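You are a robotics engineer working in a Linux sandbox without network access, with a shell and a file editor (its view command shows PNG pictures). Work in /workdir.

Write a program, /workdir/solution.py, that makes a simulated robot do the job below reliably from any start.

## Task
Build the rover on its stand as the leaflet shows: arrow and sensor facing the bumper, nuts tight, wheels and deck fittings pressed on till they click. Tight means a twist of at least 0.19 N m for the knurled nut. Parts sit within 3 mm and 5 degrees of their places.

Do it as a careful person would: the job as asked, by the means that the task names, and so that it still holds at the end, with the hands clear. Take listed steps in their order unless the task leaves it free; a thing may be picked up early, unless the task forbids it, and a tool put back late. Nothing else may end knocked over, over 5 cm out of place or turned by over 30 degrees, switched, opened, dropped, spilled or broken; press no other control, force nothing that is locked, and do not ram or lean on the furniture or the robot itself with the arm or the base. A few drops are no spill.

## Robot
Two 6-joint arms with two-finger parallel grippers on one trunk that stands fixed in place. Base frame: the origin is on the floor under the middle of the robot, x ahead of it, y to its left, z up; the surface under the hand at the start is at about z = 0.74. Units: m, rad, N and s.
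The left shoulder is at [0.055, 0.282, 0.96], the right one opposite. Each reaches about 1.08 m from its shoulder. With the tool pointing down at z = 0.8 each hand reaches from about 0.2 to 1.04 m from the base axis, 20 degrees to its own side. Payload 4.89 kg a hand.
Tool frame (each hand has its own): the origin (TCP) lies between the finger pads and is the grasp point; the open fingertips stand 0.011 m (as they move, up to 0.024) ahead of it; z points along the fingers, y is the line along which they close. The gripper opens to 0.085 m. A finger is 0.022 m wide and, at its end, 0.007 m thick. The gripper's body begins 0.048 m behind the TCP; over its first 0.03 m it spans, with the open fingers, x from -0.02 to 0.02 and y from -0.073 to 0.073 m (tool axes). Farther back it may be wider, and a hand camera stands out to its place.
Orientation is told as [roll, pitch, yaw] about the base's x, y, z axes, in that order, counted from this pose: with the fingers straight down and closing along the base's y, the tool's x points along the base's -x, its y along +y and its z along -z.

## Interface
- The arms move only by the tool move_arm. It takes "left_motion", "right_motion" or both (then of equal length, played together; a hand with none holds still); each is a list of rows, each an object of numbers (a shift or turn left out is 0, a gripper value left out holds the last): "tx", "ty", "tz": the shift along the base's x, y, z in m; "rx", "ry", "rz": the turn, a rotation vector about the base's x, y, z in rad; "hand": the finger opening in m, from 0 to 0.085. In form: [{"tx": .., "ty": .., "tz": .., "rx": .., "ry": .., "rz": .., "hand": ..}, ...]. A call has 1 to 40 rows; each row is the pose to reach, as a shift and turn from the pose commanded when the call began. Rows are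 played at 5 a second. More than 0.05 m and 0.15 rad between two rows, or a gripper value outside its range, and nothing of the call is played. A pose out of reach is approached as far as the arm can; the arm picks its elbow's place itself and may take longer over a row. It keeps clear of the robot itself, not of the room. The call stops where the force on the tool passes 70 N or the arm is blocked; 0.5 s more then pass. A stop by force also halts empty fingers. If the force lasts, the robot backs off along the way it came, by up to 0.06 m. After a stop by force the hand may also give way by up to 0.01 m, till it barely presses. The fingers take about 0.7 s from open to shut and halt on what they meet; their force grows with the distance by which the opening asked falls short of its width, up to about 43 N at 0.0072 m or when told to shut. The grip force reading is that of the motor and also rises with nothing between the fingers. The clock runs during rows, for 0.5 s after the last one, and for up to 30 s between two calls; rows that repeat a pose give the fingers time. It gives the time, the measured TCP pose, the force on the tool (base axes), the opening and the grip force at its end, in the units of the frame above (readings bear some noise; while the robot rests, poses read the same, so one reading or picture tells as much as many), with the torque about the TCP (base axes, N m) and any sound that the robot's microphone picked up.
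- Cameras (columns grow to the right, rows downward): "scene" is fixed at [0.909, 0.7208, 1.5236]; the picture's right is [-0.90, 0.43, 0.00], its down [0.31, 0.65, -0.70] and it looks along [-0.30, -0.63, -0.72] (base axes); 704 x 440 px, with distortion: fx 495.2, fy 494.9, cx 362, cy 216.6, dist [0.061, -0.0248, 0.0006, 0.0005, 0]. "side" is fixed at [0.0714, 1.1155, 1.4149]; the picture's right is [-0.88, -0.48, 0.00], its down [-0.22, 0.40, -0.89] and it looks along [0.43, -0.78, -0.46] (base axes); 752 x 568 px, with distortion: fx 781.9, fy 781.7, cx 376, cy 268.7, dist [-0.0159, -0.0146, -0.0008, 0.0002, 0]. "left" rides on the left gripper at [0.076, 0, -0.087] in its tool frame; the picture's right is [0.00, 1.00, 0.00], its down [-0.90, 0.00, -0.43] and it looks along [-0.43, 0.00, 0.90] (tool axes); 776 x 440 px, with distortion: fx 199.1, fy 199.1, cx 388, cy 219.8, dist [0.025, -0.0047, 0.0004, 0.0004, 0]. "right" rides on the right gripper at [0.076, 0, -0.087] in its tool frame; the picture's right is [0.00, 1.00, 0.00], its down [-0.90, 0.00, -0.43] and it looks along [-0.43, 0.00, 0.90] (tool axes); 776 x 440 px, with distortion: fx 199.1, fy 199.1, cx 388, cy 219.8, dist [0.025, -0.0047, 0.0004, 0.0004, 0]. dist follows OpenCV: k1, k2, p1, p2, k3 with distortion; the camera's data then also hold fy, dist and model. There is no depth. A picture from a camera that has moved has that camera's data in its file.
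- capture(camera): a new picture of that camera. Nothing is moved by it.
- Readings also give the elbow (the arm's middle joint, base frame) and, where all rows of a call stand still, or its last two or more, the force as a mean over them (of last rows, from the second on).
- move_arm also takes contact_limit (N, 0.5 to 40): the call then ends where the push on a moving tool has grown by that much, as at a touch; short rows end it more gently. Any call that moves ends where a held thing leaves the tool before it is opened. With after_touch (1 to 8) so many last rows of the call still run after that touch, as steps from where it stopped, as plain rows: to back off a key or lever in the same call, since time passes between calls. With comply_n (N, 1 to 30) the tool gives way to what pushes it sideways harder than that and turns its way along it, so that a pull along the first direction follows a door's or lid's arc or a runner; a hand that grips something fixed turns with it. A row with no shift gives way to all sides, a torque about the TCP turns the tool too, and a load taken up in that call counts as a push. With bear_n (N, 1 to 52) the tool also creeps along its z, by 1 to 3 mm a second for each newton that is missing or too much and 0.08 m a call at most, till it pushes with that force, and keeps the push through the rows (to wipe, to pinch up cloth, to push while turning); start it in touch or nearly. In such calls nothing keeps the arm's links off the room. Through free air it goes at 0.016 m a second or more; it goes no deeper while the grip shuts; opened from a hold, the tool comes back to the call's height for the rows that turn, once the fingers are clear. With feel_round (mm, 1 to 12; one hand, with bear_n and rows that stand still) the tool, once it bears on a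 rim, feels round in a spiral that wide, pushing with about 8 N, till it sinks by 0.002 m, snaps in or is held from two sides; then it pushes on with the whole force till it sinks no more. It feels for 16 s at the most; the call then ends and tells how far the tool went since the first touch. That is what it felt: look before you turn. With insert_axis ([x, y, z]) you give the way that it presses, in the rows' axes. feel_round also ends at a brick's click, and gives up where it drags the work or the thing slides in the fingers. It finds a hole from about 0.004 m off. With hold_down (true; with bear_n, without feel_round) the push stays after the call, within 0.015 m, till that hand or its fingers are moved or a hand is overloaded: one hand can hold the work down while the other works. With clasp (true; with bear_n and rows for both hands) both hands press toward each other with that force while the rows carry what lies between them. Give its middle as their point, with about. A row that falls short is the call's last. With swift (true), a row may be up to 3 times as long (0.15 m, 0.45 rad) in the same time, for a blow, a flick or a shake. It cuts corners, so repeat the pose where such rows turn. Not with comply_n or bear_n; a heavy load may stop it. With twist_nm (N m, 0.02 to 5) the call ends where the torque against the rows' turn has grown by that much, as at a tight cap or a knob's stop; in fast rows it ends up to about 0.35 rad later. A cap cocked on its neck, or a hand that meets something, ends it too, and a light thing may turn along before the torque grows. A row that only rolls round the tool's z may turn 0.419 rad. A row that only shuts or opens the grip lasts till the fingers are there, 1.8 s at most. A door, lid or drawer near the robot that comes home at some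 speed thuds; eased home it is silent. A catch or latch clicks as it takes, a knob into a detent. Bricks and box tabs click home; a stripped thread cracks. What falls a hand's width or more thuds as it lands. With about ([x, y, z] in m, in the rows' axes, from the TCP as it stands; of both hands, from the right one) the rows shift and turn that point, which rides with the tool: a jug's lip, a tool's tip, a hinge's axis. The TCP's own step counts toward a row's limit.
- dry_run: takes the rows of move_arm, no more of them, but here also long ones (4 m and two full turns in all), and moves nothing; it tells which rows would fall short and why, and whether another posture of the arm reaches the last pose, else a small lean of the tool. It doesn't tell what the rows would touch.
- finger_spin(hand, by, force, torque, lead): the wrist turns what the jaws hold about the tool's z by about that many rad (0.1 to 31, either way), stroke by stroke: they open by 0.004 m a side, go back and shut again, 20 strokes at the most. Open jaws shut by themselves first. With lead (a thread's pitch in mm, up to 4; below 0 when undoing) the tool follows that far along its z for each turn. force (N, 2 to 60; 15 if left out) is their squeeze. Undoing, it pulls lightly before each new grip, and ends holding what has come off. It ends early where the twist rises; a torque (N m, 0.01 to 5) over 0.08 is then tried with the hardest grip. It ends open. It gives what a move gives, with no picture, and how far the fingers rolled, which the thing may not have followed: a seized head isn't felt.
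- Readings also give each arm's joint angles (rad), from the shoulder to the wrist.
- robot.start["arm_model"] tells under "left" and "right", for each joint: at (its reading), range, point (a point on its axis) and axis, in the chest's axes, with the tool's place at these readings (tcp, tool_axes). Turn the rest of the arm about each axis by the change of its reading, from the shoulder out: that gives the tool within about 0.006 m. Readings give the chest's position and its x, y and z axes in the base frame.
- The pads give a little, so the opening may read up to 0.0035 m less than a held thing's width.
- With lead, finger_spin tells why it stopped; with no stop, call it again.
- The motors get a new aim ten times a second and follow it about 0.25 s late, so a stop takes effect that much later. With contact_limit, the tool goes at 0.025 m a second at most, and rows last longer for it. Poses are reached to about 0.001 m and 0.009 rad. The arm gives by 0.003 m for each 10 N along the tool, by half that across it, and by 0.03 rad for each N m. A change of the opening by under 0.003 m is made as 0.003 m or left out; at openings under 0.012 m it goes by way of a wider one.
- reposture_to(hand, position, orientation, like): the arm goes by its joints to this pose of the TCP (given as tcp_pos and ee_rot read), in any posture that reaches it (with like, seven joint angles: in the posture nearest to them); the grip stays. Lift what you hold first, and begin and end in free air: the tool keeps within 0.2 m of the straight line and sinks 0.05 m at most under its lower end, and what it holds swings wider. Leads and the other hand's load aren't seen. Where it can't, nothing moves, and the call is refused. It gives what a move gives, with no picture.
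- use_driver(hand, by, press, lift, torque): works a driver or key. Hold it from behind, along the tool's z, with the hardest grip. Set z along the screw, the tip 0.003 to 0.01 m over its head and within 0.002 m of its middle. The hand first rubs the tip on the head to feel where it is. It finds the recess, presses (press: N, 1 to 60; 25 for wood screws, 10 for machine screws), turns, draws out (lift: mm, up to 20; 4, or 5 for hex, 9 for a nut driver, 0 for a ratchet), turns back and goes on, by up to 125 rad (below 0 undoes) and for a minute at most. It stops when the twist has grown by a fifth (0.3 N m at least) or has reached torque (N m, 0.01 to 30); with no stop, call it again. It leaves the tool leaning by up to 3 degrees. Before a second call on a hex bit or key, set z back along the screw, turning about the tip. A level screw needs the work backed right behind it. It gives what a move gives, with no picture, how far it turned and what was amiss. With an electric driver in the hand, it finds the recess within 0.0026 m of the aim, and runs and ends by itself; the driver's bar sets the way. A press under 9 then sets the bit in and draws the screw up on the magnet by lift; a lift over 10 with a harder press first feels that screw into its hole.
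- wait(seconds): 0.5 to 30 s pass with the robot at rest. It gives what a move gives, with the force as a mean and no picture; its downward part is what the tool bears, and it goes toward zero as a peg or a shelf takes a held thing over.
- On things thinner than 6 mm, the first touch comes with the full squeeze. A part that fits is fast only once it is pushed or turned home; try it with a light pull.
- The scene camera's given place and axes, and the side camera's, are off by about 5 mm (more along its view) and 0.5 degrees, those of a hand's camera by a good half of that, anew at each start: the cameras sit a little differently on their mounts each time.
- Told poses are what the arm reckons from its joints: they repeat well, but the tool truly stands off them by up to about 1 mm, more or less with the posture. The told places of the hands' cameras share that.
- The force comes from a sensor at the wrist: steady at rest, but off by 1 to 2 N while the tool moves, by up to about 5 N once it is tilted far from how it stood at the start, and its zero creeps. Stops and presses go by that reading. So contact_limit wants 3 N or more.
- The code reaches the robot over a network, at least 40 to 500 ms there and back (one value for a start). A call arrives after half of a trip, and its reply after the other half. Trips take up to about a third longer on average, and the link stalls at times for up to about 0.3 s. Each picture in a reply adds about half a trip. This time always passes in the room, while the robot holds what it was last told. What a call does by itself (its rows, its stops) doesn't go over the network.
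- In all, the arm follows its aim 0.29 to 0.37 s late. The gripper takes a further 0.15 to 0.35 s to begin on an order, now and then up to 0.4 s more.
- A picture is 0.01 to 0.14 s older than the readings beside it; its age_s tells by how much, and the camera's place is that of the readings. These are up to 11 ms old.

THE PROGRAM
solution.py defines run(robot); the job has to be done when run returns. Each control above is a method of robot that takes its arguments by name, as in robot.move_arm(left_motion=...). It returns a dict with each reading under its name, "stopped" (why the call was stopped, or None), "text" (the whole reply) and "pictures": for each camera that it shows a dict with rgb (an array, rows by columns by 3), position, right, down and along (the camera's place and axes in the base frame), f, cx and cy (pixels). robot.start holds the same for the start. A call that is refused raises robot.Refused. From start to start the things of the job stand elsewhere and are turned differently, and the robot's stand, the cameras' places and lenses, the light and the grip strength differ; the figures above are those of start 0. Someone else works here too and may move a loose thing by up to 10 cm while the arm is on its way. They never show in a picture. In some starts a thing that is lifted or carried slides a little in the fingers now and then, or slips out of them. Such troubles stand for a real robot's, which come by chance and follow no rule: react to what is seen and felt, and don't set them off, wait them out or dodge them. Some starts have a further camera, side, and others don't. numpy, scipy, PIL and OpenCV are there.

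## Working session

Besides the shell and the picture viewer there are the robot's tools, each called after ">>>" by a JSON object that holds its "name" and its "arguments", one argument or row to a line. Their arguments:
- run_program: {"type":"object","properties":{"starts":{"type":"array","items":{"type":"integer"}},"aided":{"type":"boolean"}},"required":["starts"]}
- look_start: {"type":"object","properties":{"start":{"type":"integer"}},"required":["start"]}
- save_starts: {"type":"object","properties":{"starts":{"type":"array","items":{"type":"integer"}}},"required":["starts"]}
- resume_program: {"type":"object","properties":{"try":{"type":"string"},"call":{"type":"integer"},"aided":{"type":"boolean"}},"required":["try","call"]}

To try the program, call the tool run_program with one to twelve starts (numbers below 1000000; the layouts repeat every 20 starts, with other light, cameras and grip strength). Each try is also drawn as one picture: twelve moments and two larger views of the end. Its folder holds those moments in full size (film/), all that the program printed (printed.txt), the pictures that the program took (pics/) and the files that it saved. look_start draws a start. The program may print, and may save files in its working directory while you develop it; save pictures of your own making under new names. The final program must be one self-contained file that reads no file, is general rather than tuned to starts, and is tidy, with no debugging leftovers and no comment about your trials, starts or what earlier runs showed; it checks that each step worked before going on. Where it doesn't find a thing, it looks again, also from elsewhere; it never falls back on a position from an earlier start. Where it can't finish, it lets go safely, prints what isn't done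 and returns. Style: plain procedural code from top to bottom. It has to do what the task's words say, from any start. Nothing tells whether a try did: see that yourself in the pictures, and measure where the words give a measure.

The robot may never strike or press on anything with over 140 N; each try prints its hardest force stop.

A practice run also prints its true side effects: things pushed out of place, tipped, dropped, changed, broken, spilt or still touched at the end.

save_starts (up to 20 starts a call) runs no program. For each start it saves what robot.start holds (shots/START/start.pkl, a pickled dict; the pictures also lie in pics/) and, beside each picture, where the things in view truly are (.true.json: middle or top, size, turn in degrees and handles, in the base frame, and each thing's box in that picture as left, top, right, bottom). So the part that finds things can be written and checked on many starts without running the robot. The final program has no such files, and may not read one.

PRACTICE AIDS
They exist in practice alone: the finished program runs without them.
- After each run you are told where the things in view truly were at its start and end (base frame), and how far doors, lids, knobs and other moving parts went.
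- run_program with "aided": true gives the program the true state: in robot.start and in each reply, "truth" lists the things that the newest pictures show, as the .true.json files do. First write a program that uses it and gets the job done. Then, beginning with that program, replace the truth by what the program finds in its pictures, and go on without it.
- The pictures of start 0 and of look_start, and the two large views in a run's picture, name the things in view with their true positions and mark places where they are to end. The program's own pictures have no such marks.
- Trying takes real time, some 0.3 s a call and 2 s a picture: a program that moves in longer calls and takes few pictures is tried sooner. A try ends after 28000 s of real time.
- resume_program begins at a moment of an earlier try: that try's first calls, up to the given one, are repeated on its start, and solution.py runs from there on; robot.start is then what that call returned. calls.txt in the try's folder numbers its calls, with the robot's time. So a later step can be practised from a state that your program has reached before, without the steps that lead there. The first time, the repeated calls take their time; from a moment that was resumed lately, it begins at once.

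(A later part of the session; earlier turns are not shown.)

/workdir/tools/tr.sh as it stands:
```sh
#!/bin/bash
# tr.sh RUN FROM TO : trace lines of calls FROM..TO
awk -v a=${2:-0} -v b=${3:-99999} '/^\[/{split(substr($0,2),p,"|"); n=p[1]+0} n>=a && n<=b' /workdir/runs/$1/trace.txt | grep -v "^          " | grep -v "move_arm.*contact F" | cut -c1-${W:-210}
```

>>> {"name": "run_program", "arguments": {
  "starts": [360,361,363,365,366,367,370,371,368,375,377,378],
  "aided": true
}}

```text
start 360: the program ran to its end; ended at 1971 s after 917 calls; force stops 0; side effects: none; picture: runs/024_start360/film.png
truly, at the start (base frame, m): gear motor middle [0.617, 0.277, 0.762], turned -93.0 degrees; gear motor middle [0.702, 0.273, 0.762], turned -93.0 degrees; gear motor middle [0.62, -0.091, 0.762], turned -90.0 degrees; gear motor middle [0.705, -0.091, 0.762], turned -90.0 degrees; battery pack middle [0.566, 0.483, 0.76], turned 156.0 degrees; top deck middle [0.779, 0.319, 0.762], turned -2.0 degrees; rover wheel middle [0.62, 0.375, 0.777], turned 177.0 degrees; rover wheel middle [0.705, 0.372, 0.777], turned 177.0 degrees; rover wheel middle [0.619, -0.19, 0.777], turned 0.0 degrees; rover wheel middle [0.706, -0.19, 0.777], turned 180.0 degrees; knurled nut middle [0.737, -0.235, 0.756], turned -178.0 degrees; knurled nut middle [0.631, -0.235, 0.756], turned 103.0 degrees; controller board middle [0.788, -0.085, 0.764], turned -90.0 degrees; range sensor middle [0.686, -0.311, 0.758], turned -162.0 degrees; stub antenna middle [0.788, -0.24, 0.794], turned -90.0 degrees; signal beacon middle [0.761, 0.03, 0.749], turned -99.0 degrees
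truly, at the end (base frame, m): gear motor middle [0.598, 0.129, 0.779], turned 95.0 degrees; gear motor middle [0.704, 0.128, 0.779], turned 95.0 degrees; gear motor middle [0.597, 0.053, 0.779], turned 84.0 degrees; gear motor middle [0.703, 0.052, 0.779], turned 83.0 degrees; battery pack middle [0.65, 0.09, 0.778], turned 89.0 degrees; top deck middle [0.651, 0.09, 0.796], turned -91.0 degrees; rover wheel middle [0.599, 0.161, 0.779], turned 179.0 degrees; rover wheel middle [0.704, 0.159, 0.779], turned 179.0 degrees; rover wheel middle [0.597, 0.021, 0.779], turned 0.0 degrees; rover wheel middle [0.703, 0.02, 0.779], turned 0.0 degrees; knurled nut middle [0.728, 0.09, 0.808], turned -160.0 degrees; knurled nut middle [0.572, 0.091, 0.808], turned 8.0 degrees; controller board middle [0.653, 0.09, 0.807], turned -91.0 degrees; range sensor middle [0.608, 0.091, 0.83], turned -90.0 degrees; stub antenna middle [0.695, 0.107, 0.837], turned -92.0 degrees; signal beacon middle [0.695, 0.075, 0.811], turned 154.0 degrees
The motor has slipped out of the right hand.
The deck has slipped out of the left hand.
The wheel has slipped out of the right hand.
The beacon has slipped out of the right hand.
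The rover is built.

start 361: the program ran to its end; ended at 2315 s after 961 calls; force stops 0; side effects: none; picture: runs/024_start361/film.png
truly, at the start (base frame, m): gear motor middle [0.536, 0.162, 0.762], turned -95.0 degrees; gear motor middle [0.62, 0.155, 0.762], turned -95.0 degrees; gear motor middle [0.57, -0.191, 0.762], turned -90.0 degrees; gear motor middle [0.655, -0.191, 0.762], turned -90.0 degrees; battery pack middle [0.699, 0.347, 0.761], turned -97.0 degrees; top deck middle [0.699, 0.197, 0.762], turned -5.0 degrees; rover wheel middle [0.544, 0.261, 0.777], turned 175.0 degrees; rover wheel middle [0.628, 0.253, 0.777], turned 175.0 degrees; rover wheel middle [0.569, -0.29, 0.777], turned 0.0 degrees; rover wheel middle [0.656, -0.29, 0.777], turned 180.0 degrees; knurled nut middle [0.524, -0.38, 0.756], turned 114.0 degrees; knurled nut middle [0.518, -0.125, 0.749], turned 44.0 degrees; controller board middle [0.738, -0.185, 0.764], turned -90.0 degrees; range sensor middle [0.65, -0.338, 0.758], turned 180.0 degrees; stub antenna middle [0.738, -0.34, 0.794], turned -90.0 degrees; signal beacon middle [0.509, -0.449, 0.749], turned -112.0 degrees
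truly, at the end (base frame, m): gear motor middle [0.547, 0.028, 0.779], turned 96.0 degrees; gear motor middle [0.653, 0.028, 0.779], turned 95.0 degrees; gear motor middle [0.547, -0.047, 0.779], turned 83.0 degrees; gear motor middle [0.654, -0.048, 0.779], turned 84.0 degrees; battery pack middle [0.6, -0.009, 0.778], turned -90.0 degrees; top deck middle [0.601, -0.01, 0.796], turned -90.0 degrees; rover wheel middle [0.654, 0.06, 0.779], turned 179.0 degrees; rover wheel middle [0.547, 0.06, 0.779], turned 180.0 degrees; rover wheel middle [0.547, -0.079, 0.779], turned 1.0 degrees; rover wheel middle [0.654, -0.08, 0.779], turned 0.0 degrees; knurled nut middle [0.678, -0.01, 0.808], turned 86.0 degrees; knurled nut middle [0.522, -0.009, 0.808], turned 87.0 degrees; controller board middle [0.603, -0.01, 0.807], turned -90.0 degrees; range sensor middle [0.558, -0.01, 0.83], turned -90.0 degrees; stub antenna middle [0.645, 0.007, 0.837], turned -87.0 degrees; signal beacon middle [0.645, -0.025, 0.811], turned 47.0 degrees
The motor has slipped out of the left hand.
The deck has slipped out of the left hand.
The wheel has slipped out of the left hand.
The board has slipped out of the right hand.
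The antenna has slipped out of the right hand.
The beacon has slipped out of the right hand.
The rover is built.

start 363: the program ran to its end; ended at 2238 s after 1069 calls; force stops 0; side effects: none; picture: runs/024_start363/film.png
truly, at the start (base frame, m): gear motor middle [0.615, 0.216, 0.762], turned -100.0 degrees; gear motor middle [0.699, 0.202, 0.762], turned -100.0 degrees; gear motor middle [0.67, -0.141, 0.762], turned -90.0 degrees; gear motor middle [0.755, -0.141, 0.762], turned -90.0 degrees; battery pack middle [0.656, 0.427, 0.761], turned -82.0 degrees; top deck middle [0.781, 0.238, 0.762], turned -10.0 degrees; rover wheel middle [0.631, 0.314, 0.777], turned 170.0 degrees; rover wheel middle [0.715, 0.3, 0.777], turned 170.0 degrees; rover wheel middle [0.669, -0.24, 0.777], turned 0.0 degrees; rover wheel middle [0.756, -0.24, 0.777], turned 180.0 degrees; knurled nut middle [0.702, -0.376, 0.756], turned -2.0 degrees; knurled nut middle [0.772, -0.3, 0.756], turned 167.0 degrees; controller board middle [0.838, -0.135, 0.764], turned -90.0 degrees; range sensor middle [0.714, -0.3, 0.758], turned 91.0 degrees; stub antenna middle [0.838, -0.29, 0.794], turned -90.0 degrees; signal beacon middle [0.631, -0.353, 0.758], turned 137.0 degrees
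truly, at the end (base frame, m): gear motor middle [0.754, 0.077, 0.779], turned 95.0 degrees; gear motor middle [0.647, 0.078, 0.779], turned 96.0 degrees; gear motor middle [0.646, 0.003, 0.779], turned 83.0 degrees; gear motor middle [0.752, 0.001, 0.779], turned 83.0 degrees; battery pack middle [0.7, 0.04, 0.778], turned -91.0 degrees; top deck middle [0.7, 0.04, 0.796], turned -91.0 degrees; rover wheel middle [0.754, 0.109, 0.779], turned 179.0 degrees; rover wheel middle [0.648, 0.11, 0.779], turned 179.0 degrees; rover wheel middle [0.646, -0.029, 0.779], turned 0.0 degrees; rover wheel middle [0.752, -0.031, 0.779], turned -1.0 degrees; knurled nut middle [0.778, 0.039, 0.808], turned -44.0 degrees; knurled nut middle [0.622, 0.041, 0.808], turned -52.0 degrees; controller board middle [0.702, 0.039, 0.807], turned -91.0 degrees; range sensor middle [0.658, 0.04, 0.83], turned -91.0 degrees; stub antenna middle [0.744, 0.056, 0.837], turned -56.0 degrees; signal beacon middle [0.744, 0.024, 0.811], turned 94.0 degrees
The battery has slipped out of the left hand.
The deck has slipped out of the left hand.
The wheel has slipped out of the right hand.
The board has slipped out of the right hand.
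The sensor has slipped out of the right hand.
The antenna has slipped out of the right hand.
The rover is built.

start 365: the program ran to its end; ended at 2311 s after 1049 calls; force stops 0; side effects: none; picture: runs/024_start365/film.png
truly, at the start (base frame, m): gear motor middle [0.661, 0.193, 0.762], turned -81.0 degrees; gear motor middle [0.745, 0.206, 0.762], turned -81.0 degrees; gear motor middle [0.67, -0.141, 0.762], turned -90.0 degrees; gear motor middle [0.755, -0.141, 0.762], turned -90.0 degrees; battery pack middle [0.725, 0.398, 0.761], turned 124.0 degrees; top deck middle [0.811, 0.266, 0.762], turned 9.0 degrees; rover wheel middle [0.645, 0.29, 0.777], turned -171.0 degrees; rover wheel middle [0.729, 0.304, 0.777], turned -171.0 degrees; rover wheel middle [0.669, -0.24, 0.777], turned 0.0 degrees; rover wheel middle [0.756, -0.24, 0.777], turned 180.0 degrees; knurled nut middle [0.64, -0.329, 0.756], turned 79.0 degrees; knurled nut middle [0.888, -0.382, 0.751], turned -178.0 degrees; controller board middle [0.745, -0.367, 0.762], turned -15.0 degrees; range sensor middle [0.901, -0.283, 0.752], turned -12.0 degrees; stub antenna middle [0.838, -0.29, 0.794], turned -90.0 degrees; signal beacon middle [0.595, -0.251, 0.749], turned 152.0 degrees
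truly, at the end (base frame, m): gear motor middle [0.648, 0.079, 0.779], turned 95.0 degrees; gear motor middle [0.753, 0.078, 0.779], turned 95.0 degrees; gear motor middle [0.647, 0.003, 0.779], turned 83.0 degrees; gear motor middle [0.753, 0.002, 0.779], turned 84.0 degrees; battery pack middle [0.7, 0.04, 0.778], turned 89.0 degrees; top deck middle [0.701, 0.04, 0.796], turned -91.0 degrees; rover wheel middle [0.648, 0.111, 0.779], turned 179.0 degrees; rover wheel middle [0.754, 0.11, 0.779], turned 179.0 degrees; rover wheel middle [0.646, -0.029, 0.779], turned -1.0 degrees; rover wheel middle [0.753, -0.03, 0.779], turned -180.0 degrees; knurled nut middle [0.622, 0.041, 0.808], turned 50.0 degrees; knurled nut middle [0.778, 0.04, 0.808], turned -59.0 degrees; controller board middle [0.703, 0.04, 0.807], turned -91.0 degrees; range sensor middle [0.658, 0.04, 0.83], turned -90.0 degrees; stub antenna middle [0.745, 0.057, 0.837], turned -104.0 degrees; signal beacon middle [0.745, 0.025, 0.811], turned 156.0 degrees
The motor has slipped out of the right hand.
The wheel has slipped out of the left hand.
The wheel has slipped out of the left hand.
The board has slipped out of the right hand.
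The sensor has slipped out of the right hand.
The antenna has slipped out of the right hand.
The rover is built.

start 366: the program ran to its end; ended at 2291 s after 1130 calls; force stops 0; side effects: none; picture: runs/024_start366/film.png
truly, at the start (base frame, m): gear motor middle [0.6, 0.29, 0.762], turned -85.0 degrees; gear motor middle [0.685, 0.299, 0.762], turned -85.0 degrees; gear motor middle [0.62, -0.041, 0.762], turned -90.0 degrees; gear motor middle [0.705, -0.041, 0.762], turned -90.0 degrees; battery pack middle [0.572, 0.49, 0.761], turned 117.0 degrees; top deck middle [0.754, 0.355, 0.762], turned 6.0 degrees; rover wheel middle [0.589, 0.388, 0.777], turned -174.0 degrees; rover wheel middle [0.674, 0.397, 0.777], turned -174.0 degrees; rover wheel middle [0.619, -0.14, 0.777], turned 0.0 degrees; rover wheel middle [0.706, -0.14, 0.777], turned 180.0 degrees; knurled nut middle [0.698, -0.193, 0.756], turned 118.0 degrees; knurled nut middle [0.621, -0.294, 0.751], turned 48.0 degrees; controller board middle [0.756, 0.001, 0.763], turned 175.0 degrees; range sensor middle [0.786, -0.123, 0.787], turned -90.0 degrees; stub antenna middle [0.788, -0.19, 0.794], turned -90.0 degrees; signal beacon middle [0.861, -0.286, 0.749], turned -17.0 degrees
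truly, at the end (base frame, m): gear motor middle [0.703, 0.102, 0.779], turned 83.0 degrees; gear motor middle [0.598, 0.179, 0.779], turned 95.0 degrees; gear motor middle [0.597, 0.103, 0.779], turned 83.0 degrees; gear motor middle [0.704, 0.177, 0.779], turned -85.0 degrees; battery pack middle [0.65, 0.14, 0.778], turned 90.0 degrees; top deck middle [0.651, 0.14, 0.796], turned -91.0 degrees; rover wheel middle [0.598, 0.211, 0.779], turned 179.0 degrees; rover wheel middle [0.704, 0.209, 0.779], turned 0.0 degrees; rover wheel middle [0.597, 0.071, 0.779], turned 0.0 degrees; rover wheel middle [0.703, 0.07, 0.779], turned 179.0 degrees; knurled nut middle [0.572, 0.141, 0.808], turned 43.0 degrees; knurled nut middle [0.728, 0.139, 0.808], turned 92.0 degrees; controller board middle [0.653, 0.141, 0.807], turned -90.0 degrees; range sensor middle [0.608, 0.141, 0.83], turned -90.0 degrees; stub antenna middle [0.695, 0.157, 0.837], turned -90.0 degrees; signal beacon middle [0.695, 0.125, 0.811], turned 46.0 degrees
The motor has slipped out of the left hand.
The motor has slipped out of the left hand.
The deck has slipped out of the left hand.
The nut has slipped out of the right hand.
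The nut has slipped out of the right hand.
The wheel has slipped out of the right hand.
The wheel has slipped out of the left hand.
The board has slipped out of the right hand.
The beacon has slipped out of the right hand.
The rover is built.

start 367: the program ran to its end; ended at 1965 s after 960 calls; force stops 0; side effects: none; picture: runs/024_start367/film.png
truly, at the start (base frame, m): gear motor middle [0.624, 0.211, 0.762], turned -88.0 degrees; gear motor middle [0.709, 0.215, 0.762], turned -88.0 degrees; gear motor middle [0.62, -0.141, 0.762], turned -90.0 degrees; gear motor middle [0.705, -0.141, 0.762], turned -90.0 degrees; battery pack middle [0.61, 0.361, 0.761], turned -156.0 degrees; top deck middle [0.781, 0.268, 0.762], turned 3.0 degrees; rover wheel middle [0.618, 0.309, 0.777], turned -177.0 degrees; rover wheel middle [0.703, 0.314, 0.777], turned -177.0 degrees; rover wheel middle [0.619, -0.24, 0.777], turned 0.0 degrees; rover wheel middle [0.706, -0.24, 0.777], turned 180.0 degrees; knurled nut middle [0.6, -0.394, 0.749], turned -8.0 degrees; knurled nut middle [0.722, -0.293, 0.756], turned 55.0 degrees; controller board middle [0.788, -0.135, 0.764], turned -90.0 degrees; range sensor middle [0.552, -0.201, 0.753], turned 148.0 degrees; stub antenna middle [0.788, -0.29, 0.794], turned -90.0 degrees; signal beacon middle [0.613, -0.281, 0.758], turned 136.0 degrees
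truly, at the end (base frame, m): gear motor middle [0.598, 0.079, 0.779], turned 95.0 degrees; gear motor middle [0.704, 0.077, 0.779], turned 94.0 degrees; gear motor middle [0.596, 0.003, 0.779], turned 83.0 degrees; gear motor middle [0.703, 0.001, 0.779], turned 83.0 degrees; battery pack middle [0.65, 0.04, 0.778], turned -91.0 degrees; top deck middle [0.65, 0.04, 0.796], turned -91.0 degrees; rover wheel middle [0.599, 0.111, 0.779], turned 179.0 degrees; rover wheel middle [0.705, 0.109, 0.779], turned 178.0 degrees; rover wheel middle [0.596, -0.028, 0.779], turned -1.0 degrees; rover wheel middle [0.702, -0.031, 0.779], turned 0.0 degrees; knurled nut middle [0.728, 0.039, 0.808], turned -39.0 degrees; knurled nut middle [0.572, 0.042, 0.808], turned 83.0 degrees; controller board middle [0.652, 0.041, 0.807], turned -91.0 degrees; range sensor middle [0.607, 0.041, 0.83], turned -91.0 degrees; stub antenna middle [0.694, 0.057, 0.837], turned -113.0 degrees; signal beacon middle [0.694, 0.025, 0.811], turned -67.0 degrees
The deck has slipped out of the left hand.
The nut has slipped out of the right hand.
The wheel has slipped out of the left hand.
The board has slipped out of the right hand.
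The antenna has slipped out of the right hand.
The rover is built.

start 370: the program ran to its end; ended at 1917 s after 1242 calls; force stops 0; side effects: none; picture: runs/024_start370/film.png
truly, at the start (base frame, m): gear motor middle [0.544, 0.212, 0.762], turned -88.0 degrees; gear motor middle [0.629, 0.216, 0.762], turned -88.0 degrees; gear motor middle [0.566, -0.135, 0.762], turned -88.0 degrees; gear motor middle [0.651, -0.132, 0.762], turned -88.0 degrees; battery pack middle [0.59, 0.383, 0.761], turned 156.0 degrees; top deck middle [0.701, 0.269, 0.762], turned 3.0 degrees; rover wheel middle [0.538, 0.311, 0.777], turned -177.0 degrees; rover wheel middle [0.623, 0.315, 0.777], turned -177.0 degrees; rover wheel middle [0.569, -0.234, 0.777], turned 2.0 degrees; rover wheel middle [0.656, -0.231, 0.777], turned -178.0 degrees; knurled nut middle [0.789, -0.18, 0.749], turned 67.0 degrees; knurled nut middle [0.701, -0.357, 0.756], turned 14.0 degrees; controller board middle [0.734, -0.123, 0.764], turned -88.0 degrees; range sensor middle [0.735, -0.211, 0.787], turned -88.0 degrees; stub antenna middle [0.74, -0.277, 0.794], turned -88.0 degrees; signal beacon middle [0.635, -0.273, 0.758], turned 107.0 degrees
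truly, at the end (base frame, m): gear motor middle [0.547, 0.079, 0.779], turned -91.0 degrees; gear motor middle [0.654, 0.079, 0.779], turned -91.0 degrees; gear motor middle [0.547, 0.002, 0.779], turned -89.0 degrees; gear motor middle [0.653, 0.001, 0.779], turned -89.0 degrees; battery pack middle [0.6, 0.04, 0.778], turned 90.0 degrees; top deck middle [0.701, 0.269, 0.762], turned 3.0 degrees; rover wheel middle [0.538, 0.311, 0.777], turned -177.0 degrees; rover wheel middle [0.623, 0.315, 0.777], turned -177.0 degrees; rover wheel middle [0.569, -0.234, 0.777], turned 2.0 degrees; rover wheel middle [0.656, -0.231, 0.777], turned -178.0 degrees; knurled nut middle [0.789, -0.18, 0.749], turned 67.0 degrees; knurled nut middle [0.701, -0.357, 0.756], turned 14.0 degrees; controller board middle [0.734, -0.123, 0.764], turned -88.0 degrees; range sensor middle [0.735, -0.211, 0.787], turned -88.0 degrees; stub antenna middle [0.74, -0.277, 0.794], turned -88.0 degrees; signal beacon middle [0.635, -0.273, 0.758], turned 107.0 degrees
The motor has slipped out of the left hand.
Not done: deck, front nut, rear nut, front left wheel, front right wheel, pressing the front wheels home, rear left wheel, rear right wheel, pressing the rear wheels home, board, sensor, antenna, beacon

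start 371: the program ran to its end; ended at 2243 s after 1052 calls; force stops 0; side effects: none; picture: runs/024_start371/film.png
truly, at the start (base frame, m): gear motor middle [0.626, 0.206, 0.762], turned -94.0 degrees; gear motor middle [0.711, 0.2, 0.762], turned -94.0 degrees; gear motor middle [0.67, -0.141, 0.762], turned -90.0 degrees; gear motor middle [0.755, -0.141, 0.762], turned -90.0 degrees; battery pack middle [0.729, 0.412, 0.761], turned -121.0 degrees; top deck middle [0.789, 0.243, 0.762], turned -4.0 degrees; rover wheel middle [0.632, 0.305, 0.777], turned 176.0 degrees; rover wheel middle [0.717, 0.299, 0.777], turned 176.0 degrees; rover wheel middle [0.669, -0.24, 0.777], turned 0.0 degrees; rover wheel middle [0.756, -0.24, 0.777], turned 180.0 degrees; knurled nut middle [0.681, -0.305, 0.756], turned 96.0 degrees; knurled nut middle [0.786, -0.362, 0.756], turned 130.0 degrees; controller board middle [0.838, -0.135, 0.764], turned -90.0 degrees; range sensor middle [0.606, -0.374, 0.75], turned 21.0 degrees; stub antenna middle [0.838, -0.29, 0.794], turned -90.0 degrees; signal beacon middle [0.913, -0.258, 0.749], turned -164.0 degrees
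truly, at the end (base frame, m): gear motor middle [0.646, 0.078, 0.779], turned 96.0 degrees; gear motor middle [0.752, 0.079, 0.779], turned 96.0 degrees; gear motor middle [0.647, 0.003, 0.779], turned 84.0 degrees; gear motor middle [0.753, 0.003, 0.779], turned 84.0 degrees; battery pack middle [0.7, 0.041, 0.778], turned -90.0 degrees; top deck middle [0.699, 0.041, 0.796], turned -89.0 degrees; rover wheel middle [0.646, 0.11, 0.779], turned 180.0 degrees; rover wheel middle [0.752, 0.11, 0.779], turned -180.0 degrees; rover wheel middle [0.647, -0.029, 0.779], turned 1.0 degrees; rover wheel middle [0.753, -0.029, 0.779], turned -180.0 degrees; knurled nut middle [0.622, 0.04, 0.808], turned 128.0 degrees; knurled nut middle [0.778, 0.041, 0.808], turned 147.0 degrees; controller board middle [0.701, 0.041, 0.807], turned -89.0 degrees; range sensor middle [0.657, 0.04, 0.83], turned -88.0 degrees; stub antenna middle [0.743, 0.058, 0.837], turned -113.0 degrees; signal beacon middle [0.743, 0.026, 0.811], turned 6.0 degrees
The motor has slipped out of the right hand.
The deck has slipped out of the left hand.
The board has slipped out of the right hand.
The antenna has slipped out of the right hand.
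The beacon has slipped out of the right hand.
The rover is built.

start 368: the program ran to its end; ended at 2404 s after 1023 calls; force stops 0; side effects: none; picture: runs/024_start368/film.png
truly, at the start (base frame, m): gear motor middle [0.57, 0.271, 0.762], turned -91.0 degrees; gear motor middle [0.655, 0.271, 0.762], turned -91.0 degrees; gear motor middle [0.57, -0.091, 0.762], turned -90.0 degrees; gear motor middle [0.655, -0.091, 0.762], turned -90.0 degrees; battery pack middle [0.524, 0.479, 0.761], turned 128.0 degrees; top deck middle [0.73, 0.32, 0.762], turned 0.0 degrees; rover wheel middle [0.569, 0.37, 0.777], turned 180.0 degrees; rover wheel middle [0.654, 0.37, 0.777], turned 180.0 degrees; rover wheel middle [0.569, -0.19, 0.777], turned 0.0 degrees; rover wheel middle [0.656, -0.19, 0.777], turned 180.0 degrees; knurled nut middle [0.788, -0.325, 0.751], turned -168.0 degrees; knurled nut middle [0.698, -0.344, 0.751], turned -155.0 degrees; controller board middle [0.714, -0.047, 0.764], turned 143.0 degrees; range sensor middle [0.774, -0.208, 0.761], turned 69.0 degrees; stub antenna middle [0.738, -0.24, 0.794], turned -90.0 degrees; signal beacon middle [0.64, -0.228, 0.758], turned 55.0 degrees
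truly, at the end (base frame, m): gear motor middle [0.548, 0.129, 0.779], turned 95.0 degrees; gear motor middle [0.654, 0.127, 0.779], turned 94.0 degrees; gear motor middle [0.547, 0.053, 0.779], turned 83.0 degrees; gear motor middle [0.653, 0.051, 0.779], turned 83.0 degrees; battery pack middle [0.6, 0.09, 0.778], turned 89.0 degrees; top deck middle [0.6, 0.091, 0.796], turned -91.0 degrees; rover wheel middle [0.548, 0.161, 0.779], turned 179.0 degrees; rover wheel middle [0.655, 0.159, 0.779], turned 178.0 degrees; rover wheel middle [0.547, 0.021, 0.779], turned -1.0 degrees; rover wheel middle [0.652, 0.02, 0.779], turned 180.0 degrees; knurled nut middle [0.678, 0.089, 0.808], turned -42.0 degrees; knurled nut middle [0.522, 0.092, 0.808], turned -6.0 degrees; controller board middle [0.602, 0.091, 0.807], turned -91.0 degrees; range sensor middle [0.557, 0.091, 0.83], turned -91.0 degrees; stub antenna middle [0.644, 0.107, 0.837], turned -143.0 degrees; signal beacon middle [0.644, 0.075, 0.811], turned -22.0 degrees
The deck has slipped out of the left hand.
The board has slipped out of the right hand.
The sensor has slipped out of the right hand.
The antenna has slipped out of the right hand.
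The beacon has slipped out of the right hand.
The rover is built.

start 375: the program ran to its end; ended at 2313 s after 998 calls; force stops 0; side effects: none; picture: runs/024_start375/film.png
truly, at the start (base frame, m): gear motor middle [0.64, 0.241, 0.762], turned -88.0 degrees; gear motor middle [0.725, 0.245, 0.762], turned -88.0 degrees; gear motor middle [0.67, -0.091, 0.762], turned -89.0 degrees; gear motor middle [0.755, -0.091, 0.762], turned -89.0 degrees; battery pack middle [0.665, 0.464, 0.761], turned -173.0 degrees; top deck middle [0.798, 0.296, 0.762], turned 2.0 degrees; rover wheel middle [0.635, 0.34, 0.777], turned -178.0 degrees; rover wheel middle [0.72, 0.343, 0.777], turned -178.0 degrees; rover wheel middle [0.669, -0.19, 0.777], turned 0.0 degrees; rover wheel middle [0.754, -0.19, 0.777], turned 0.0 degrees; knurled nut middle [0.7, -0.255, 0.756], turned -103.0 degrees; knurled nut middle [0.623, -0.267, 0.756], turned 75.0 degrees; controller board middle [0.861, -0.019, 0.756], turned 91.0 degrees; range sensor middle [0.602, -0.067, 0.755], turned 100.0 degrees; stub antenna middle [0.838, -0.24, 0.794], turned -90.0 degrees; signal beacon middle [0.923, -0.251, 0.749], turned -165.0 degrees
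truly, at the end (base frame, m): gear motor middle [0.647, 0.128, 0.779], turned 96.0 degrees; gear motor middle [0.753, 0.127, 0.779], turned 95.0 degrees; gear motor middle [0.647, 0.052, 0.779], turned 85.0 degrees; gear motor middle [0.753, 0.051, 0.779], turned 85.0 degrees; battery pack middle [0.7, 0.09, 0.778], turned -90.0 degrees; top deck middle [0.7, 0.09, 0.796], turned -90.0 degrees; rover wheel middle [0.647, 0.159, 0.779], turned 180.0 degrees; rover wheel middle [0.754, 0.159, 0.779], turned -1.0 degrees; rover wheel middle [0.647, 0.02, 0.779], turned 0.0 degrees; rover wheel middle [0.753, 0.02, 0.779], turned 0.0 degrees; knurled nut middle [0.622, 0.09, 0.808], turned -142.0 degrees; knurled nut middle [0.778, 0.089, 0.808], turned 43.0 degrees; controller board middle [0.518, 0.02, 0.759], turned -3.0 degrees; range sensor middle [0.602, -0.067, 0.755], turned 100.0 degrees; stub antenna middle [0.838, -0.24, 0.794], turned -90.0 degrees; signal beacon middle [0.923, -0.251, 0.749], turned -165.0 degrees
The deck has slipped out of the left hand.
The board has slipped out of the right hand.
Not done: board, sensor, antenna, beacon

start 377: the program ran to its end; ended at 2191 s after 984 calls; force stops 0; side effects: none; picture: runs/024_start377/film.png
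truly, at the start (base frame, m): gear motor middle [0.521, 0.148, 0.762], turned -97.0 degrees; gear motor middle [0.605, 0.139, 0.762], turned -97.0 degrees; gear motor middle [0.57, -0.191, 0.762], turned -90.0 degrees; gear motor middle [0.655, -0.191, 0.762], turned -90.0 degrees; battery pack middle [0.621, 0.304, 0.761], turned -110.0 degrees; top deck middle [0.685, 0.179, 0.762], turned -6.0 degrees; rover wheel middle [0.531, 0.246, 0.777], turned 173.0 degrees; rover wheel middle [0.616, 0.237, 0.777], turned 173.0 degrees; rover wheel middle [0.569, -0.29, 0.777], turned 0.0 degrees; rover wheel middle [0.656, -0.29, 0.777], turned 180.0 degrees; knurled nut middle [0.521, -0.344, 0.756], turned -74.0 degrees; knurled nut middle [0.622, -0.394, 0.756], turned 146.0 degrees; controller board middle [0.734, -0.121, 0.758], turned 102.0 degrees; range sensor middle [0.773, -0.421, 0.758], turned -44.0 degrees; stub antenna middle [0.738, -0.34, 0.794], turned -90.0 degrees; signal beacon middle [0.772, -0.242, 0.758], turned -8.0 degrees
truly, at the end (base frame, m): gear motor middle [0.548, 0.028, 0.779], turned 95.0 degrees; gear motor middle [0.653, 0.028, 0.779], turned 95.0 degrees; gear motor middle [0.548, -0.047, 0.779], turned 84.0 degrees; gear motor middle [0.654, -0.047, 0.779], turned 84.0 degrees; battery pack middle [0.601, -0.01, 0.778], turned 90.0 degrees; top deck middle [0.601, -0.01, 0.796], turned -90.0 degrees; rover wheel middle [0.548, 0.06, 0.779], turned 0.0 degrees; rover wheel middle [0.653, 0.06, 0.779], turned 180.0 degrees; rover wheel middle [0.548, -0.079, 0.779], turned 1.0 degrees; rover wheel middle [0.654, -0.079, 0.779], turned 180.0 degrees; knurled nut middle [0.522, -0.009, 0.808], turned -110.0 degrees; knurled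 nut middle [0.678, -0.01, 0.808], turned 119.0 degrees; controller board middle [0.603, -0.01, 0.807], turned -90.0 degrees; range sensor middle [0.558, -0.01, 0.83], turned -90.0 degrees; stub antenna middle [0.645, 0.007, 0.837], turned -90.0 degrees; signal beacon middle [0.645, -0.025, 0.811], turned -90.0 degrees
The deck has slipped out of the left hand.
The wheel has slipped out of the right hand.
The wheel has slipped out of the right hand.
The board has slipped out of the right hand.
The antenna has slipped out of the right hand.
The rover is built.

start 378: the program ran to its end; ended at 4546 s after 2426 calls; force stops 0; side effects: none; picture: runs/024_start378/film.png
truly, at the start (base frame, m): gear motor middle [0.696, 0.167, 0.762], turned -95.0 degrees; gear motor middle [0.781, 0.161, 0.762], turned -95.0 degrees; gear motor middle [0.72, -0.191, 0.762], turned -90.0 degrees; gear motor middle [0.805, -0.191, 0.762], turned -90.0 degrees; battery pack middle [0.784, 0.324, 0.761], turned -49.0 degrees; top deck middle [0.859, 0.204, 0.762], turned -4.0 degrees; rover wheel middle [0.703, 0.266, 0.777], turned 176.0 degrees; rover wheel middle [0.788, 0.259, 0.777], turned 176.0 degrees; rover wheel middle [0.719, -0.29, 0.777], turned 0.0 degrees; rover wheel middle [0.806, -0.29, 0.777], turned 180.0 degrees; knurled nut middle [0.691, -0.346, 0.756], turned -36.0 degrees; knurled nut middle [0.789, -0.343, 0.756], turned 144.0 degrees; controller board middle [0.888, -0.185, 0.764], turned -90.0 degrees; range sensor middle [0.853, -0.355, 0.763], turned -156.0 degrees; stub antenna middle [0.888, -0.34, 0.794], turned -90.0 degrees; signal beacon middle [0.671, -0.422, 0.758], turned 86.0 degrees
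truly, at the end (base frame, m): gear motor middle [0.698, 0.029, 0.779], turned 97.0 degrees; gear motor middle [0.804, 0.027, 0.779], turned 97.0 degrees; gear motor middle [0.697, -0.047, 0.779], turned 82.0 degrees; gear motor middle [0.803, -0.048, 0.779], turned 81.0 degrees; battery pack middle [0.751, -0.009, 0.778], turned -91.0 degrees; top deck middle [0.751, -0.01, 0.796], turned -91.0 degrees; rover wheel middle [0.698, 0.061, 0.779], turned -1.0 degrees; rover wheel middle [0.804, 0.059, 0.779], turned 178.0 degrees; rover wheel middle [0.697, -0.079, 0.779], turned -180.0 degrees; rover wheel middle [0.802, -0.08, 0.779], turned 179.0 degrees; knurled nut middle [0.672, -0.009, 0.808], turned -83.0 degrees; knurled nut middle [0.828, -0.011, 0.808], turned 83.0 degrees; controller board middle [0.753, -0.01, 0.807], turned -91.0 degrees; range sensor middle [0.708, -0.009, 0.83], turned -91.0 degrees; stub antenna middle [1.091, -0.32, 0.746], turned -43.0 degrees; signal beacon middle [0.671, -0.422, 0.758], turned 86.0 degrees
The motor has slipped out of the left hand.
The deck has slipped out of the left hand.
The nut has slipped out of the right hand.
The wheel has slipped out of the right hand.
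The board has slipped out of the right hand.
The antenna has slipped out of the right hand.
Not done: antenna, beacon
```

```bash
cd /workdir; W=260 tools/tr.sh 024_start370 0 420 | cut -c1-330 | head -130
```

```text
[64|108] refit deck True 0.94 [329.  418.5 864.5][  93.9   -2.7 -170.2] moved [13.8 -2.8  0.8]
[64|108] refit motor True 1.08 [ 567.  -148.6  762.3][179.5  -1.2   2.5] moved [-0.1 -0.1  0.1]
[64|108] refit motor True 1.12 [ 652.  -145.3  762.6][179.3  -0.3   2.5] moved [ 0.1 -0.1  0.3]
[64|108] refit motor True 1.10 [543.  226.2 763.4][ 0.  -0.4  2.4] moved [-0.  -0.   0.2]
[64|108] refit motor True 1.20 [627.9 230.3 763.1][-0.4 -1.2  2.5] moved [ 0.  0. -0.]
[64|108] refit wheel True 1.36 [ 569.3 -233.6  777.3][-179.1   -5.5    2.1] moved [0.1 0.1 0. ]
[64|108] refit wheel True 1.27 [ 655.9 -230.3  777.7][  -1.4   -9.1 -177.2] moved [0.  0.  0.1]
[64|108] refit wheel True 1.22 [622.8 315.2 778.6][-1.   2.9  2.8] moved [-0.1 -0.   0. ]
[64|108] refit wheel True 1.14 [538.1 311.2 778.4][ -0.6 -29.5   3.2] moved [ 0.1 -0.1 -0.2]
[64|108] refit deck True 0.93 [328.7 419.2 864.8][  89.9   -2.6 -171.8] moved [-0.2  0.1 -0.5]
[64|108] refit motor True 1.08 [ 567.  -148.6  762.3][179.5  -1.5   2.5] moved [-0.  -0.1  0.2]
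[64|108] refit motor True 1.12 [ 652.  -145.3  762.5][179.3  -0.3   2.5] moved [ 0.1 -0.1  0.3]
[64|108] refit motor True 1.09 [543.1 226.2 763.1][-0.6 -0.9  2.4] moved [ 0. -0. -0.]
[64|108] refit motor True 1.20 [627.9 230.3 763.1][-0.4 -1.2  2.5] moved [ 0.  0. -0.]
[64|108] refit wheel True 1.36 [ 569.3 -233.6  777.3][  -0.9   11.6 -178. ] moved [0.1 0.1 0. ]
[64|108] refit wheel True 1.26 [ 655.8 -230.3  777.7][  -1.4  -11.9 -177.1] moved [-0.   0.   0.1]
[64|108] refit wheel True 1.22 [622.8 315.2 778.6][-1.  -5.5  3. ] moved [-0.  -0.1 -0. ]
[64|108] refit wheel True 1.18 [538.  311.2 778.7][ -0.7 -28.    3. ] moved [ 0. -0. -0.]
[64|108] left mount [0.9 2.2 2.9][ 0.1 -0.1 -0.3] shift [0.6 0.2 0.1]
[64|108] right mount [-0.2 -0.5 -0.8][-0.3  0.2  0. ] shift [-0.4  0.8  1.6]
[64|108] survey chassis:1.24 leaflet:1.16 bin:0.71 walls:0.00 deck:0.93 motor:1.08 motor:1.12 motor:1.09 motor:1.20 wheel:1.36 wheel:1.26 wheel:1.22 wheel:1.18 left tray:0.00 right tray:0.00 antenna:1.15 battery:1.25 sensor:1.12 board:1.22 beacon:1.21 nut:1.24
[64|108] == front left motor real 572s
[70|145]  refit motor True 1.18 [543.1 226.  762.9][-0.5 -0.8  2.6] moved [ 0.1 -0.2 -0.3]
[70|145]  plan left motor seat least 0.8 cost 0.51 w 25 pick spin -87 lean 1 room [12.] place spin -90 lean 0 room [4.5] grip [10.6  0.  22.6] 1.4s
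[75|159]  approach left short 0.6 off [-0.3  0.   0.6][-0.1 -0.  -0.1] F [-0.3  0.3  0.6]
[76|160]  pick True w 0.026
[76|160]  seated front left motor False [ -3.6 133.3 -16.3][-0.8 -0.9  2.5]
[85|179]  rover True 0.73 [ 0.2 -0.4  0.5][ 0.  -0.  -0.1] helper [ 0.1  0.3 -0.7]
[85|179]  line_up True grip change [-0.6  0.1 -0.3][-0.1  0.5  0. ] [0.89, 0.89] w 0.026
[88|187]  approach left short 2.0 off [ 0.2 -0.3  2. ][-0.1  0.1 -0.2] F [0.  0.  0.7]
[96|200]  rover True 0.78 [-0.3  0.9  0.6][ 0.1  0.1 -0. ]  
[96|200]  refit motor True 1.05 [547.1  92.9 780.2][-0.7 -0.2 -0.4] moved [0.  1.  0.1]
[96|200]  seated front left motor True [ 0.4 -0.3 -0.2][-0.9 -0.4 -0.3]
[96|200] == front right motor real 745s
[104|214]  refit motor True 1.13 [ 566.7 -148.3  762.4][   0.3    0.4 -178. ] moved [-0.3  0.3  0.1]
[104|214]  plan right motor seat least 0.8 cost 0.51 w 25 pick spin 92 lean 1 room [12.] place spin 90 lean 0 room [4.5] grip [10.6  0.  22.6] 0.1s
[109|227]  approach right short -0.0 off [-0.4 -0.9 -0. ][-0.   0.1  0.1] F [ 0.4 -0.1  0. ]
[110|228]  pick True w 0.026
[110|228]  seated front right motor False [  20.1 -136.7  -17.8][-0.4 -0.5  2. ]
[119|245]  rover True 0.76 [-0.1 -0.2 -0.5][-0. -0. -0.] helper [ 0.   0.5 -0.1]
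[119|245]  line_up True grip change [-0.9 -0.   0.3][ 0.1 -0.4  0.2] [0.93, 0.93] w 0.026
[122|254]  approach right short 1.1 off [0.4 0.1 1.1][ 0.1 -0.3 -0.2] F [-0.2 -0.7  2.5]
[130|267]  refit motor True 1.01 [547.  -11.5 779.5][179.5  -0.   -0.1] moved [0.4 0.2 1. ]
[130|267]  seated front right motor True [0.3 0.4 0.1][-0.5 -0.1  0. ]
[130|267] == rear left motor real 881s
[137|279]  refit motor True 1.17 [628.2 230.2 763.1][-0.7 -1.1  2.5] moved [0.1 0.1 0.2]
[137|279]  plan left motor seat least 0.8 cost 0.51 w 25 pick spin -88 lean 1 room [12.] place spin -90 lean 0 room [4.6] grip [10.6  0.  22.6] 0.1s
[142|290]  approach left short -0.2 off [-0.4 -0.  -0.3][-0.  -0.3 -0. ] F [-0.2 -0.1 -0.3]
[143|292]  pick True w 0.026
[143|292]  seated rear left motor False [-25.5 137.4 -16.1][-0.6 -1.2  2.6]
[146|296]  DROP motor [ 28.5 176.1  74.4]
[149|300]  travel failed left [653.8  82.1 831.8][-180.    -0.    89.9] at [627.7 220.  863. ][179.    0.8  92.4]
[151|304]  search motor [627.4 220.2 903. ]
[159|314]  find motor [(np.float64(1.22), array([629. , 216.8, 763.3]))]
[165|322]  refit motor True 1.16 [629.2 230.4 763. ][-0.6 -1.   0.9] moved [ 0.4 -0.1 -0.1]
[165|322] == rear left motor real 983s
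[171|331]  refit motor True 1.14 [628.9 230.4 763.1][-1.3 -0.4  1.3] moved [-0.4 -0.   0.1]
[171|331]  plan left motor seat least 0.8 cost 0.81 w 25 pick spin -89 lean 1 room [12.] place spin -90 lean 0 room [4.6] grip [10.6  0.  22.6] 0.1s
[176|341]  approach left short -0.3 off [ 0.1 -0.  -0.3][0.1 0.3 0. ] F [-0.3  0.3 -0.1]
[177|342]  pick True w 0.026
[177|342]  seated rear left motor False [-24.9 137.8 -16.1][-1.2 -0.1  1.3]
[186|359]  rover True 0.65 [-0.  -0.4  0.5][ 0. -0.  0.] helper [-0.3  0.4 -0.7]
[186|359]  line_up True grip change [-0.5  0.1  0.7][-0.2  0.7  0.3] [0.94, 0.94] w 0.026
[189|366]  approach left short 1.6 off [-0.1 -0.4  1.6][-0.2 -0.1 -0.1] F [-1.1  0.3  4.1]
[198|378]  refit motor True 1.05 [653.6  92.5 780.2][-0.3 -1.1 -0.1] moved [-0.1  0.7  0.2]
[198|378]  seated rear left motor True [ 0.1 -0.3  0.1][-0.4 -1.2 -0.1]
[198|378] == rear right motor real 1094s
[205|390]  refit motor True 1.15 [ 651.6 -144.8  762.2][   0.2    0.5 -177.9] moved [-0.3  0.3 -0.6]
[205|390]  plan right motor seat least 0.8 cost 0.51 w 25 pick spin 92 lean 1 room [12.] place spin 90 lean 0 room [4.6] grip [10.6  0.  22.6] 0.1s
[210|402]  approach right short 0.1 off [-0.2 -0.3  0.1][ 0.2 -0.2  0.1] F [ 0.1 -0.2 -0.4]
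[211|403]  pick True w 0.026
[211|403]  seated rear right motor False [  -1.8 -132.8  -17.7][-0.2 -0.7  2.2]
[220|420]  rover True 0.68 [-0.3  0.2 -0.8][-0.  -0.1  0.1] helper [-0.3  0.1  0. ]
[220|420]  line_up True grip change [-0.1  0.1  0.5][ 0.1  0.2 -0. ] [0.96, 0.97] w 0.026
[223|428]  approach right short 1.3 off [0.1 0.2 1.3][-0.1 -0.2 -0.1] F [-0.5  0.   2.1]
[232|441]  refit motor True 1.01 [653.4 -11.7 779.4][   0.2    0.5 -179.8] moved [ 0.4 -0.1  1. ]
[232|441]  seated rear right motor True [0.  0.3 0. ][-0.1 -0.5  0.4]
[232|441] == battery real 1213s
[239|454]  refit battery True 1.28 [589.4 383.6 762.5][ 0.7  0.6 65.7] moved [ 0.2 -0.2 -0.1]
[239|454]  plan left battery seat least 0.8 cost 0.49 w 69 pick spin 66 lean 1 room [9.1] place spin -0 lean 0 room [6.] grip [-0.   0.  13.7] 4.9s
[244|470]  approach left short 0.1 off [-0.  -0.4  0.2][-0.   0.1 -0.2] F [0.2 0.1 0. ]
[245|472]  pick True w 0.07
[245|472]  seated battery False [-10.6 343.2 -16. ][ 0.3  1.3 65.7]
[254|489]  rover True 0.69 [ 0.6 -0.1  1.1][0. 0. 0.] helper [-0.2  0.8  0.4]
[254|489]  line_up True grip change [-0.9  0.1  1.1][-0.1 -0.1  0.1] [1.06, 1.09] w 0.07
[257|497]  approach left short 1.5 off [ 0.4 -0.   1.5][ 0.2 -0.   0.3] F [-0.2  0.1  2.1]
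[265|506]  refit battery True 1.25 [599.8  40.6 779.5][ 0.6 -0.5  0.5] moved [-0.9  0.5  2. ]
[265|506]  seated battery True [-0.1  0.2  0.2][ 0.6 -0.7  0.6]
[265|506] == deck real 1331s
[266|511]  move_arm left {} | left hand out of reach, approached as far as the arm can: row 10 (row 10: the arm would meet the robot's body; short by 0.013 m and 0.0 rad) F [1.7, -0.6, -0.9] w 0.0853
[266|511]  travel failed left [ 309.5  415.3 1005.2][180.   28.6 180. ] at [342.8 370.6 994.3][179.9  28.9 179.8]
[272|520]  refit deck False -0.24 [328.7 419.2 864.8][  89.9   -2.6 -171.8] moved [0. 0. 0.]
[272|520]  search deck [329.3 415.3 864.7]
[273|522]  move_arm left {} | left hand out of reach, approached as far as the arm can: row 2 (row 2: the arm would meet the robot's body; short by 0.006 m and 0.017 rad) F [1.3, -0.6, -0.7] w 0.0853
[273|522]  travel failed left [294.4 315.3 913.2][180.   0. 180.] at [305.2 510.  981. ][-179.9   21.1 -179.9]
[274|523]  move_arm left {} | left hand out of reach, approached as far as the arm can: row 1 (row 1: the arm would meet the robot's body; short by 0.043 m and 0.017 rad) F [0.8, -0.3, -0.3] w 0.0853
[274|523]  travel failed left [391.9 315.3 939.6][180.   17.2 180. ] at [305.2 510.2 981.1][-179.8   21.1 -179.9]
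[275|524]  move_arm left {} | left hand out of reach, approached as far as the arm can: row 1 (row 1: the arm would meet the robot's body; short by 0.032 m and 0.017 rad) F [0.9, 0.1, -0.6] w 0.0853
[275|524]  travel failed left [391.9 515.3 939.6][180.   17.2 180. ] at [305.2 510.2 981.1][-179.8   21.1 -179.9]
[276|525]  move_arm left {} | left hand out of reach, approached as far as the arm can: row 1 (row 1: the arm would meet the robot's body; short by 0.023 m and 0.122 rad) F [0.9, -0.2, -0.7] w 0.0853
[276|525]  travel failed left [294.4 515.3 913.2][180.   0. 180.] at [305.2 510.2 981.1][-179.8   21.1 -179.9]
[276|525]  find deck []
[276|525] == deck real 1360s
[276|525]  search deck [637.    5.6 767.7]
[277|526]  move_arm left {} | left hand out of reach, approached as far as the arm can: row 1 (row 1: the arm would meet the robot's body; short by 0.044 m and 0.087 rad) F [1.1, -0.4, -0.5] w 0.0853
[277|526]  travel failed left [ 450.   410.4 1000. ][180.   0. 180.] at [305.2 510.2 981.1][-179.8   21.1 -179.9]
[285|536]  find deck [(np.float64(1.33), array([701.5, 269. , 762.5]))]
[288|546]  move_arm right {} | right hand out of reach, approached as far as the arm can: row 4 (row 4: the arm would meet the other arm; short by 0.022 m and 0.052 rad) F [-0.4, -0.4, -0.5] w 0.0853
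[288|546]  travel failed right [580.3 382.2 902.9][-180.    28.6 -139.9] at [698.3 215.6 871.9][ 175.7    8.4 -167.2]
[289|547]  move_arm right {} | right hand out of reach, approached as far as the arm can: row 1 (row 1: the arm would meet the other arm; short by 0.006 m and 0.07 rad) F [0.0, -0.2, -0.6] w 0.0853
[289|547]  travel failed right [686.3 256.3 902.9][-180.    28.6 -139.9] at [698.1 216.  871.5][ 175.7    8.9 -166.3]
[290|548]  move_arm right {} | right hand out of reach, approached as far as the arm can: row 1 (row 1: the arm would meet the other arm; short by 0.013 m and 0.087 rad) F [-0.1, -0.2, -0.4] w 0.0853
[290|548]  travel failed right [681.7 269.  902.9][180.   28.6 180. ] at [698.2 216.1 871.8][ 175.6    8.9 -166.3]
[294|554]  refit deck True 1.50 [701.2 268.8 766.7][ 0.3  0.1 92.7] moved [-0.3 -0.2  0.2]
[296|561]  move_arm left {} | left hand out of reach, approached as far as the arm can: row 1 (row 1: the arm would meet the robot's body; short by 0.041 m and 0.017 rad) F [0.9, -0.2, -1.0] w 0.0853
[296|561]  travel failed left [681.4 268.8 903.2][180.   28.6 180. ] at [305.2 510.2 981.2][-179.8   21.1 -179.9]
[297|562]  move_arm left {} | left hand out of reach, approached as far as the arm can: row 1 (row 1: the arm would meet the robot's body; short by 0.044 m and 0.052 rad) F [1.0, 0.2, -0.9] w 0.0853
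[297|562]  travel failed left [839.7 353.1 880.9][180.    0.  139.9] at [305.2 510.2 981.2][-179.8   21.1 -179.9]
[298|563]  move_arm left {} | left hand out of reach, approached as far as the arm can: row 1 (row 1: the arm would meet the robot's body; short by 0.044 m and 0.052 rad) F [0.9, 0.2, -0.8] w 0.0853
[298|563]  travel failed left [792.1 130.2 903.2][-180.    28.6 -139.9] at [305.2 510.2 981.2][-179.8   21.1 -179.9]
[299|564]  move_arm left {} | left hand out of reach, approached as far as the arm can: row 1 (row 1: the arm would meet the robot's body; short by 0.044 m and 0.017 rad) F [1.3, 0.1, -0.8] w 0.0853
[299|564]  travel failed left [681.4 433.4 903.2][180.   28.6 180. ] at [305.2 510.2 981.2][-179.8   21.1 -179.9]
[300|565]  move_arm left {} | left hand out of reach, approached as far as the arm can: row 1 (row 1: the arm would meet the robot's body; short by 0.043 m and 0.017 rad) F [0.7, 0.0, -0.8] w 0.0853
[300|565]  travel failed left [681.4 104.2 903.2][180.   28.6 180. ] at [305.2 510.2 981.2][-179.8   21.1 -179.9]
[301|566]  move_arm left {} | left hand out of reach, approached as far as the arm can: row 1 (row 1: the arm would meet the robot's body; short by 0.044 m and 0.035 rad) F [1.1, 0.0, -1.0] w 0.0853
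[301|566]  travel failed left [755.8 403.8 855.9][180.   0. 180.] at [305.2 510.2 981.2][-179.8   21.1 -179.9]
[302|568]  move_arm left {} | left hand out of reach, approached as far as the arm can: row 1 (row 1: the arm would meet the robot's body; short by 0.044 m and 0.035 rad) F [1.3, -0.1, -0.8] w 0.0853
[302|568]  travel failed left [755.8 268.8 855.9][180.   0. 180.] at [305.2 510.2 981.2][-179.8   21.1 -179.9]
[303|569]  move_arm left {} | left hand out of reach, approached as far as the arm can: row 1 (row 1: the arm would meet the robot's body; short by 0.041 m and 0.07 rad) F [0.9, 0.0, -1.3] w 0.0853
[303|569]  travel failed left [686.  281.6 903.2][180.   28.6 139.9] at [305.2 510.2 981.2][-179.8   21.1 -179.9]
```

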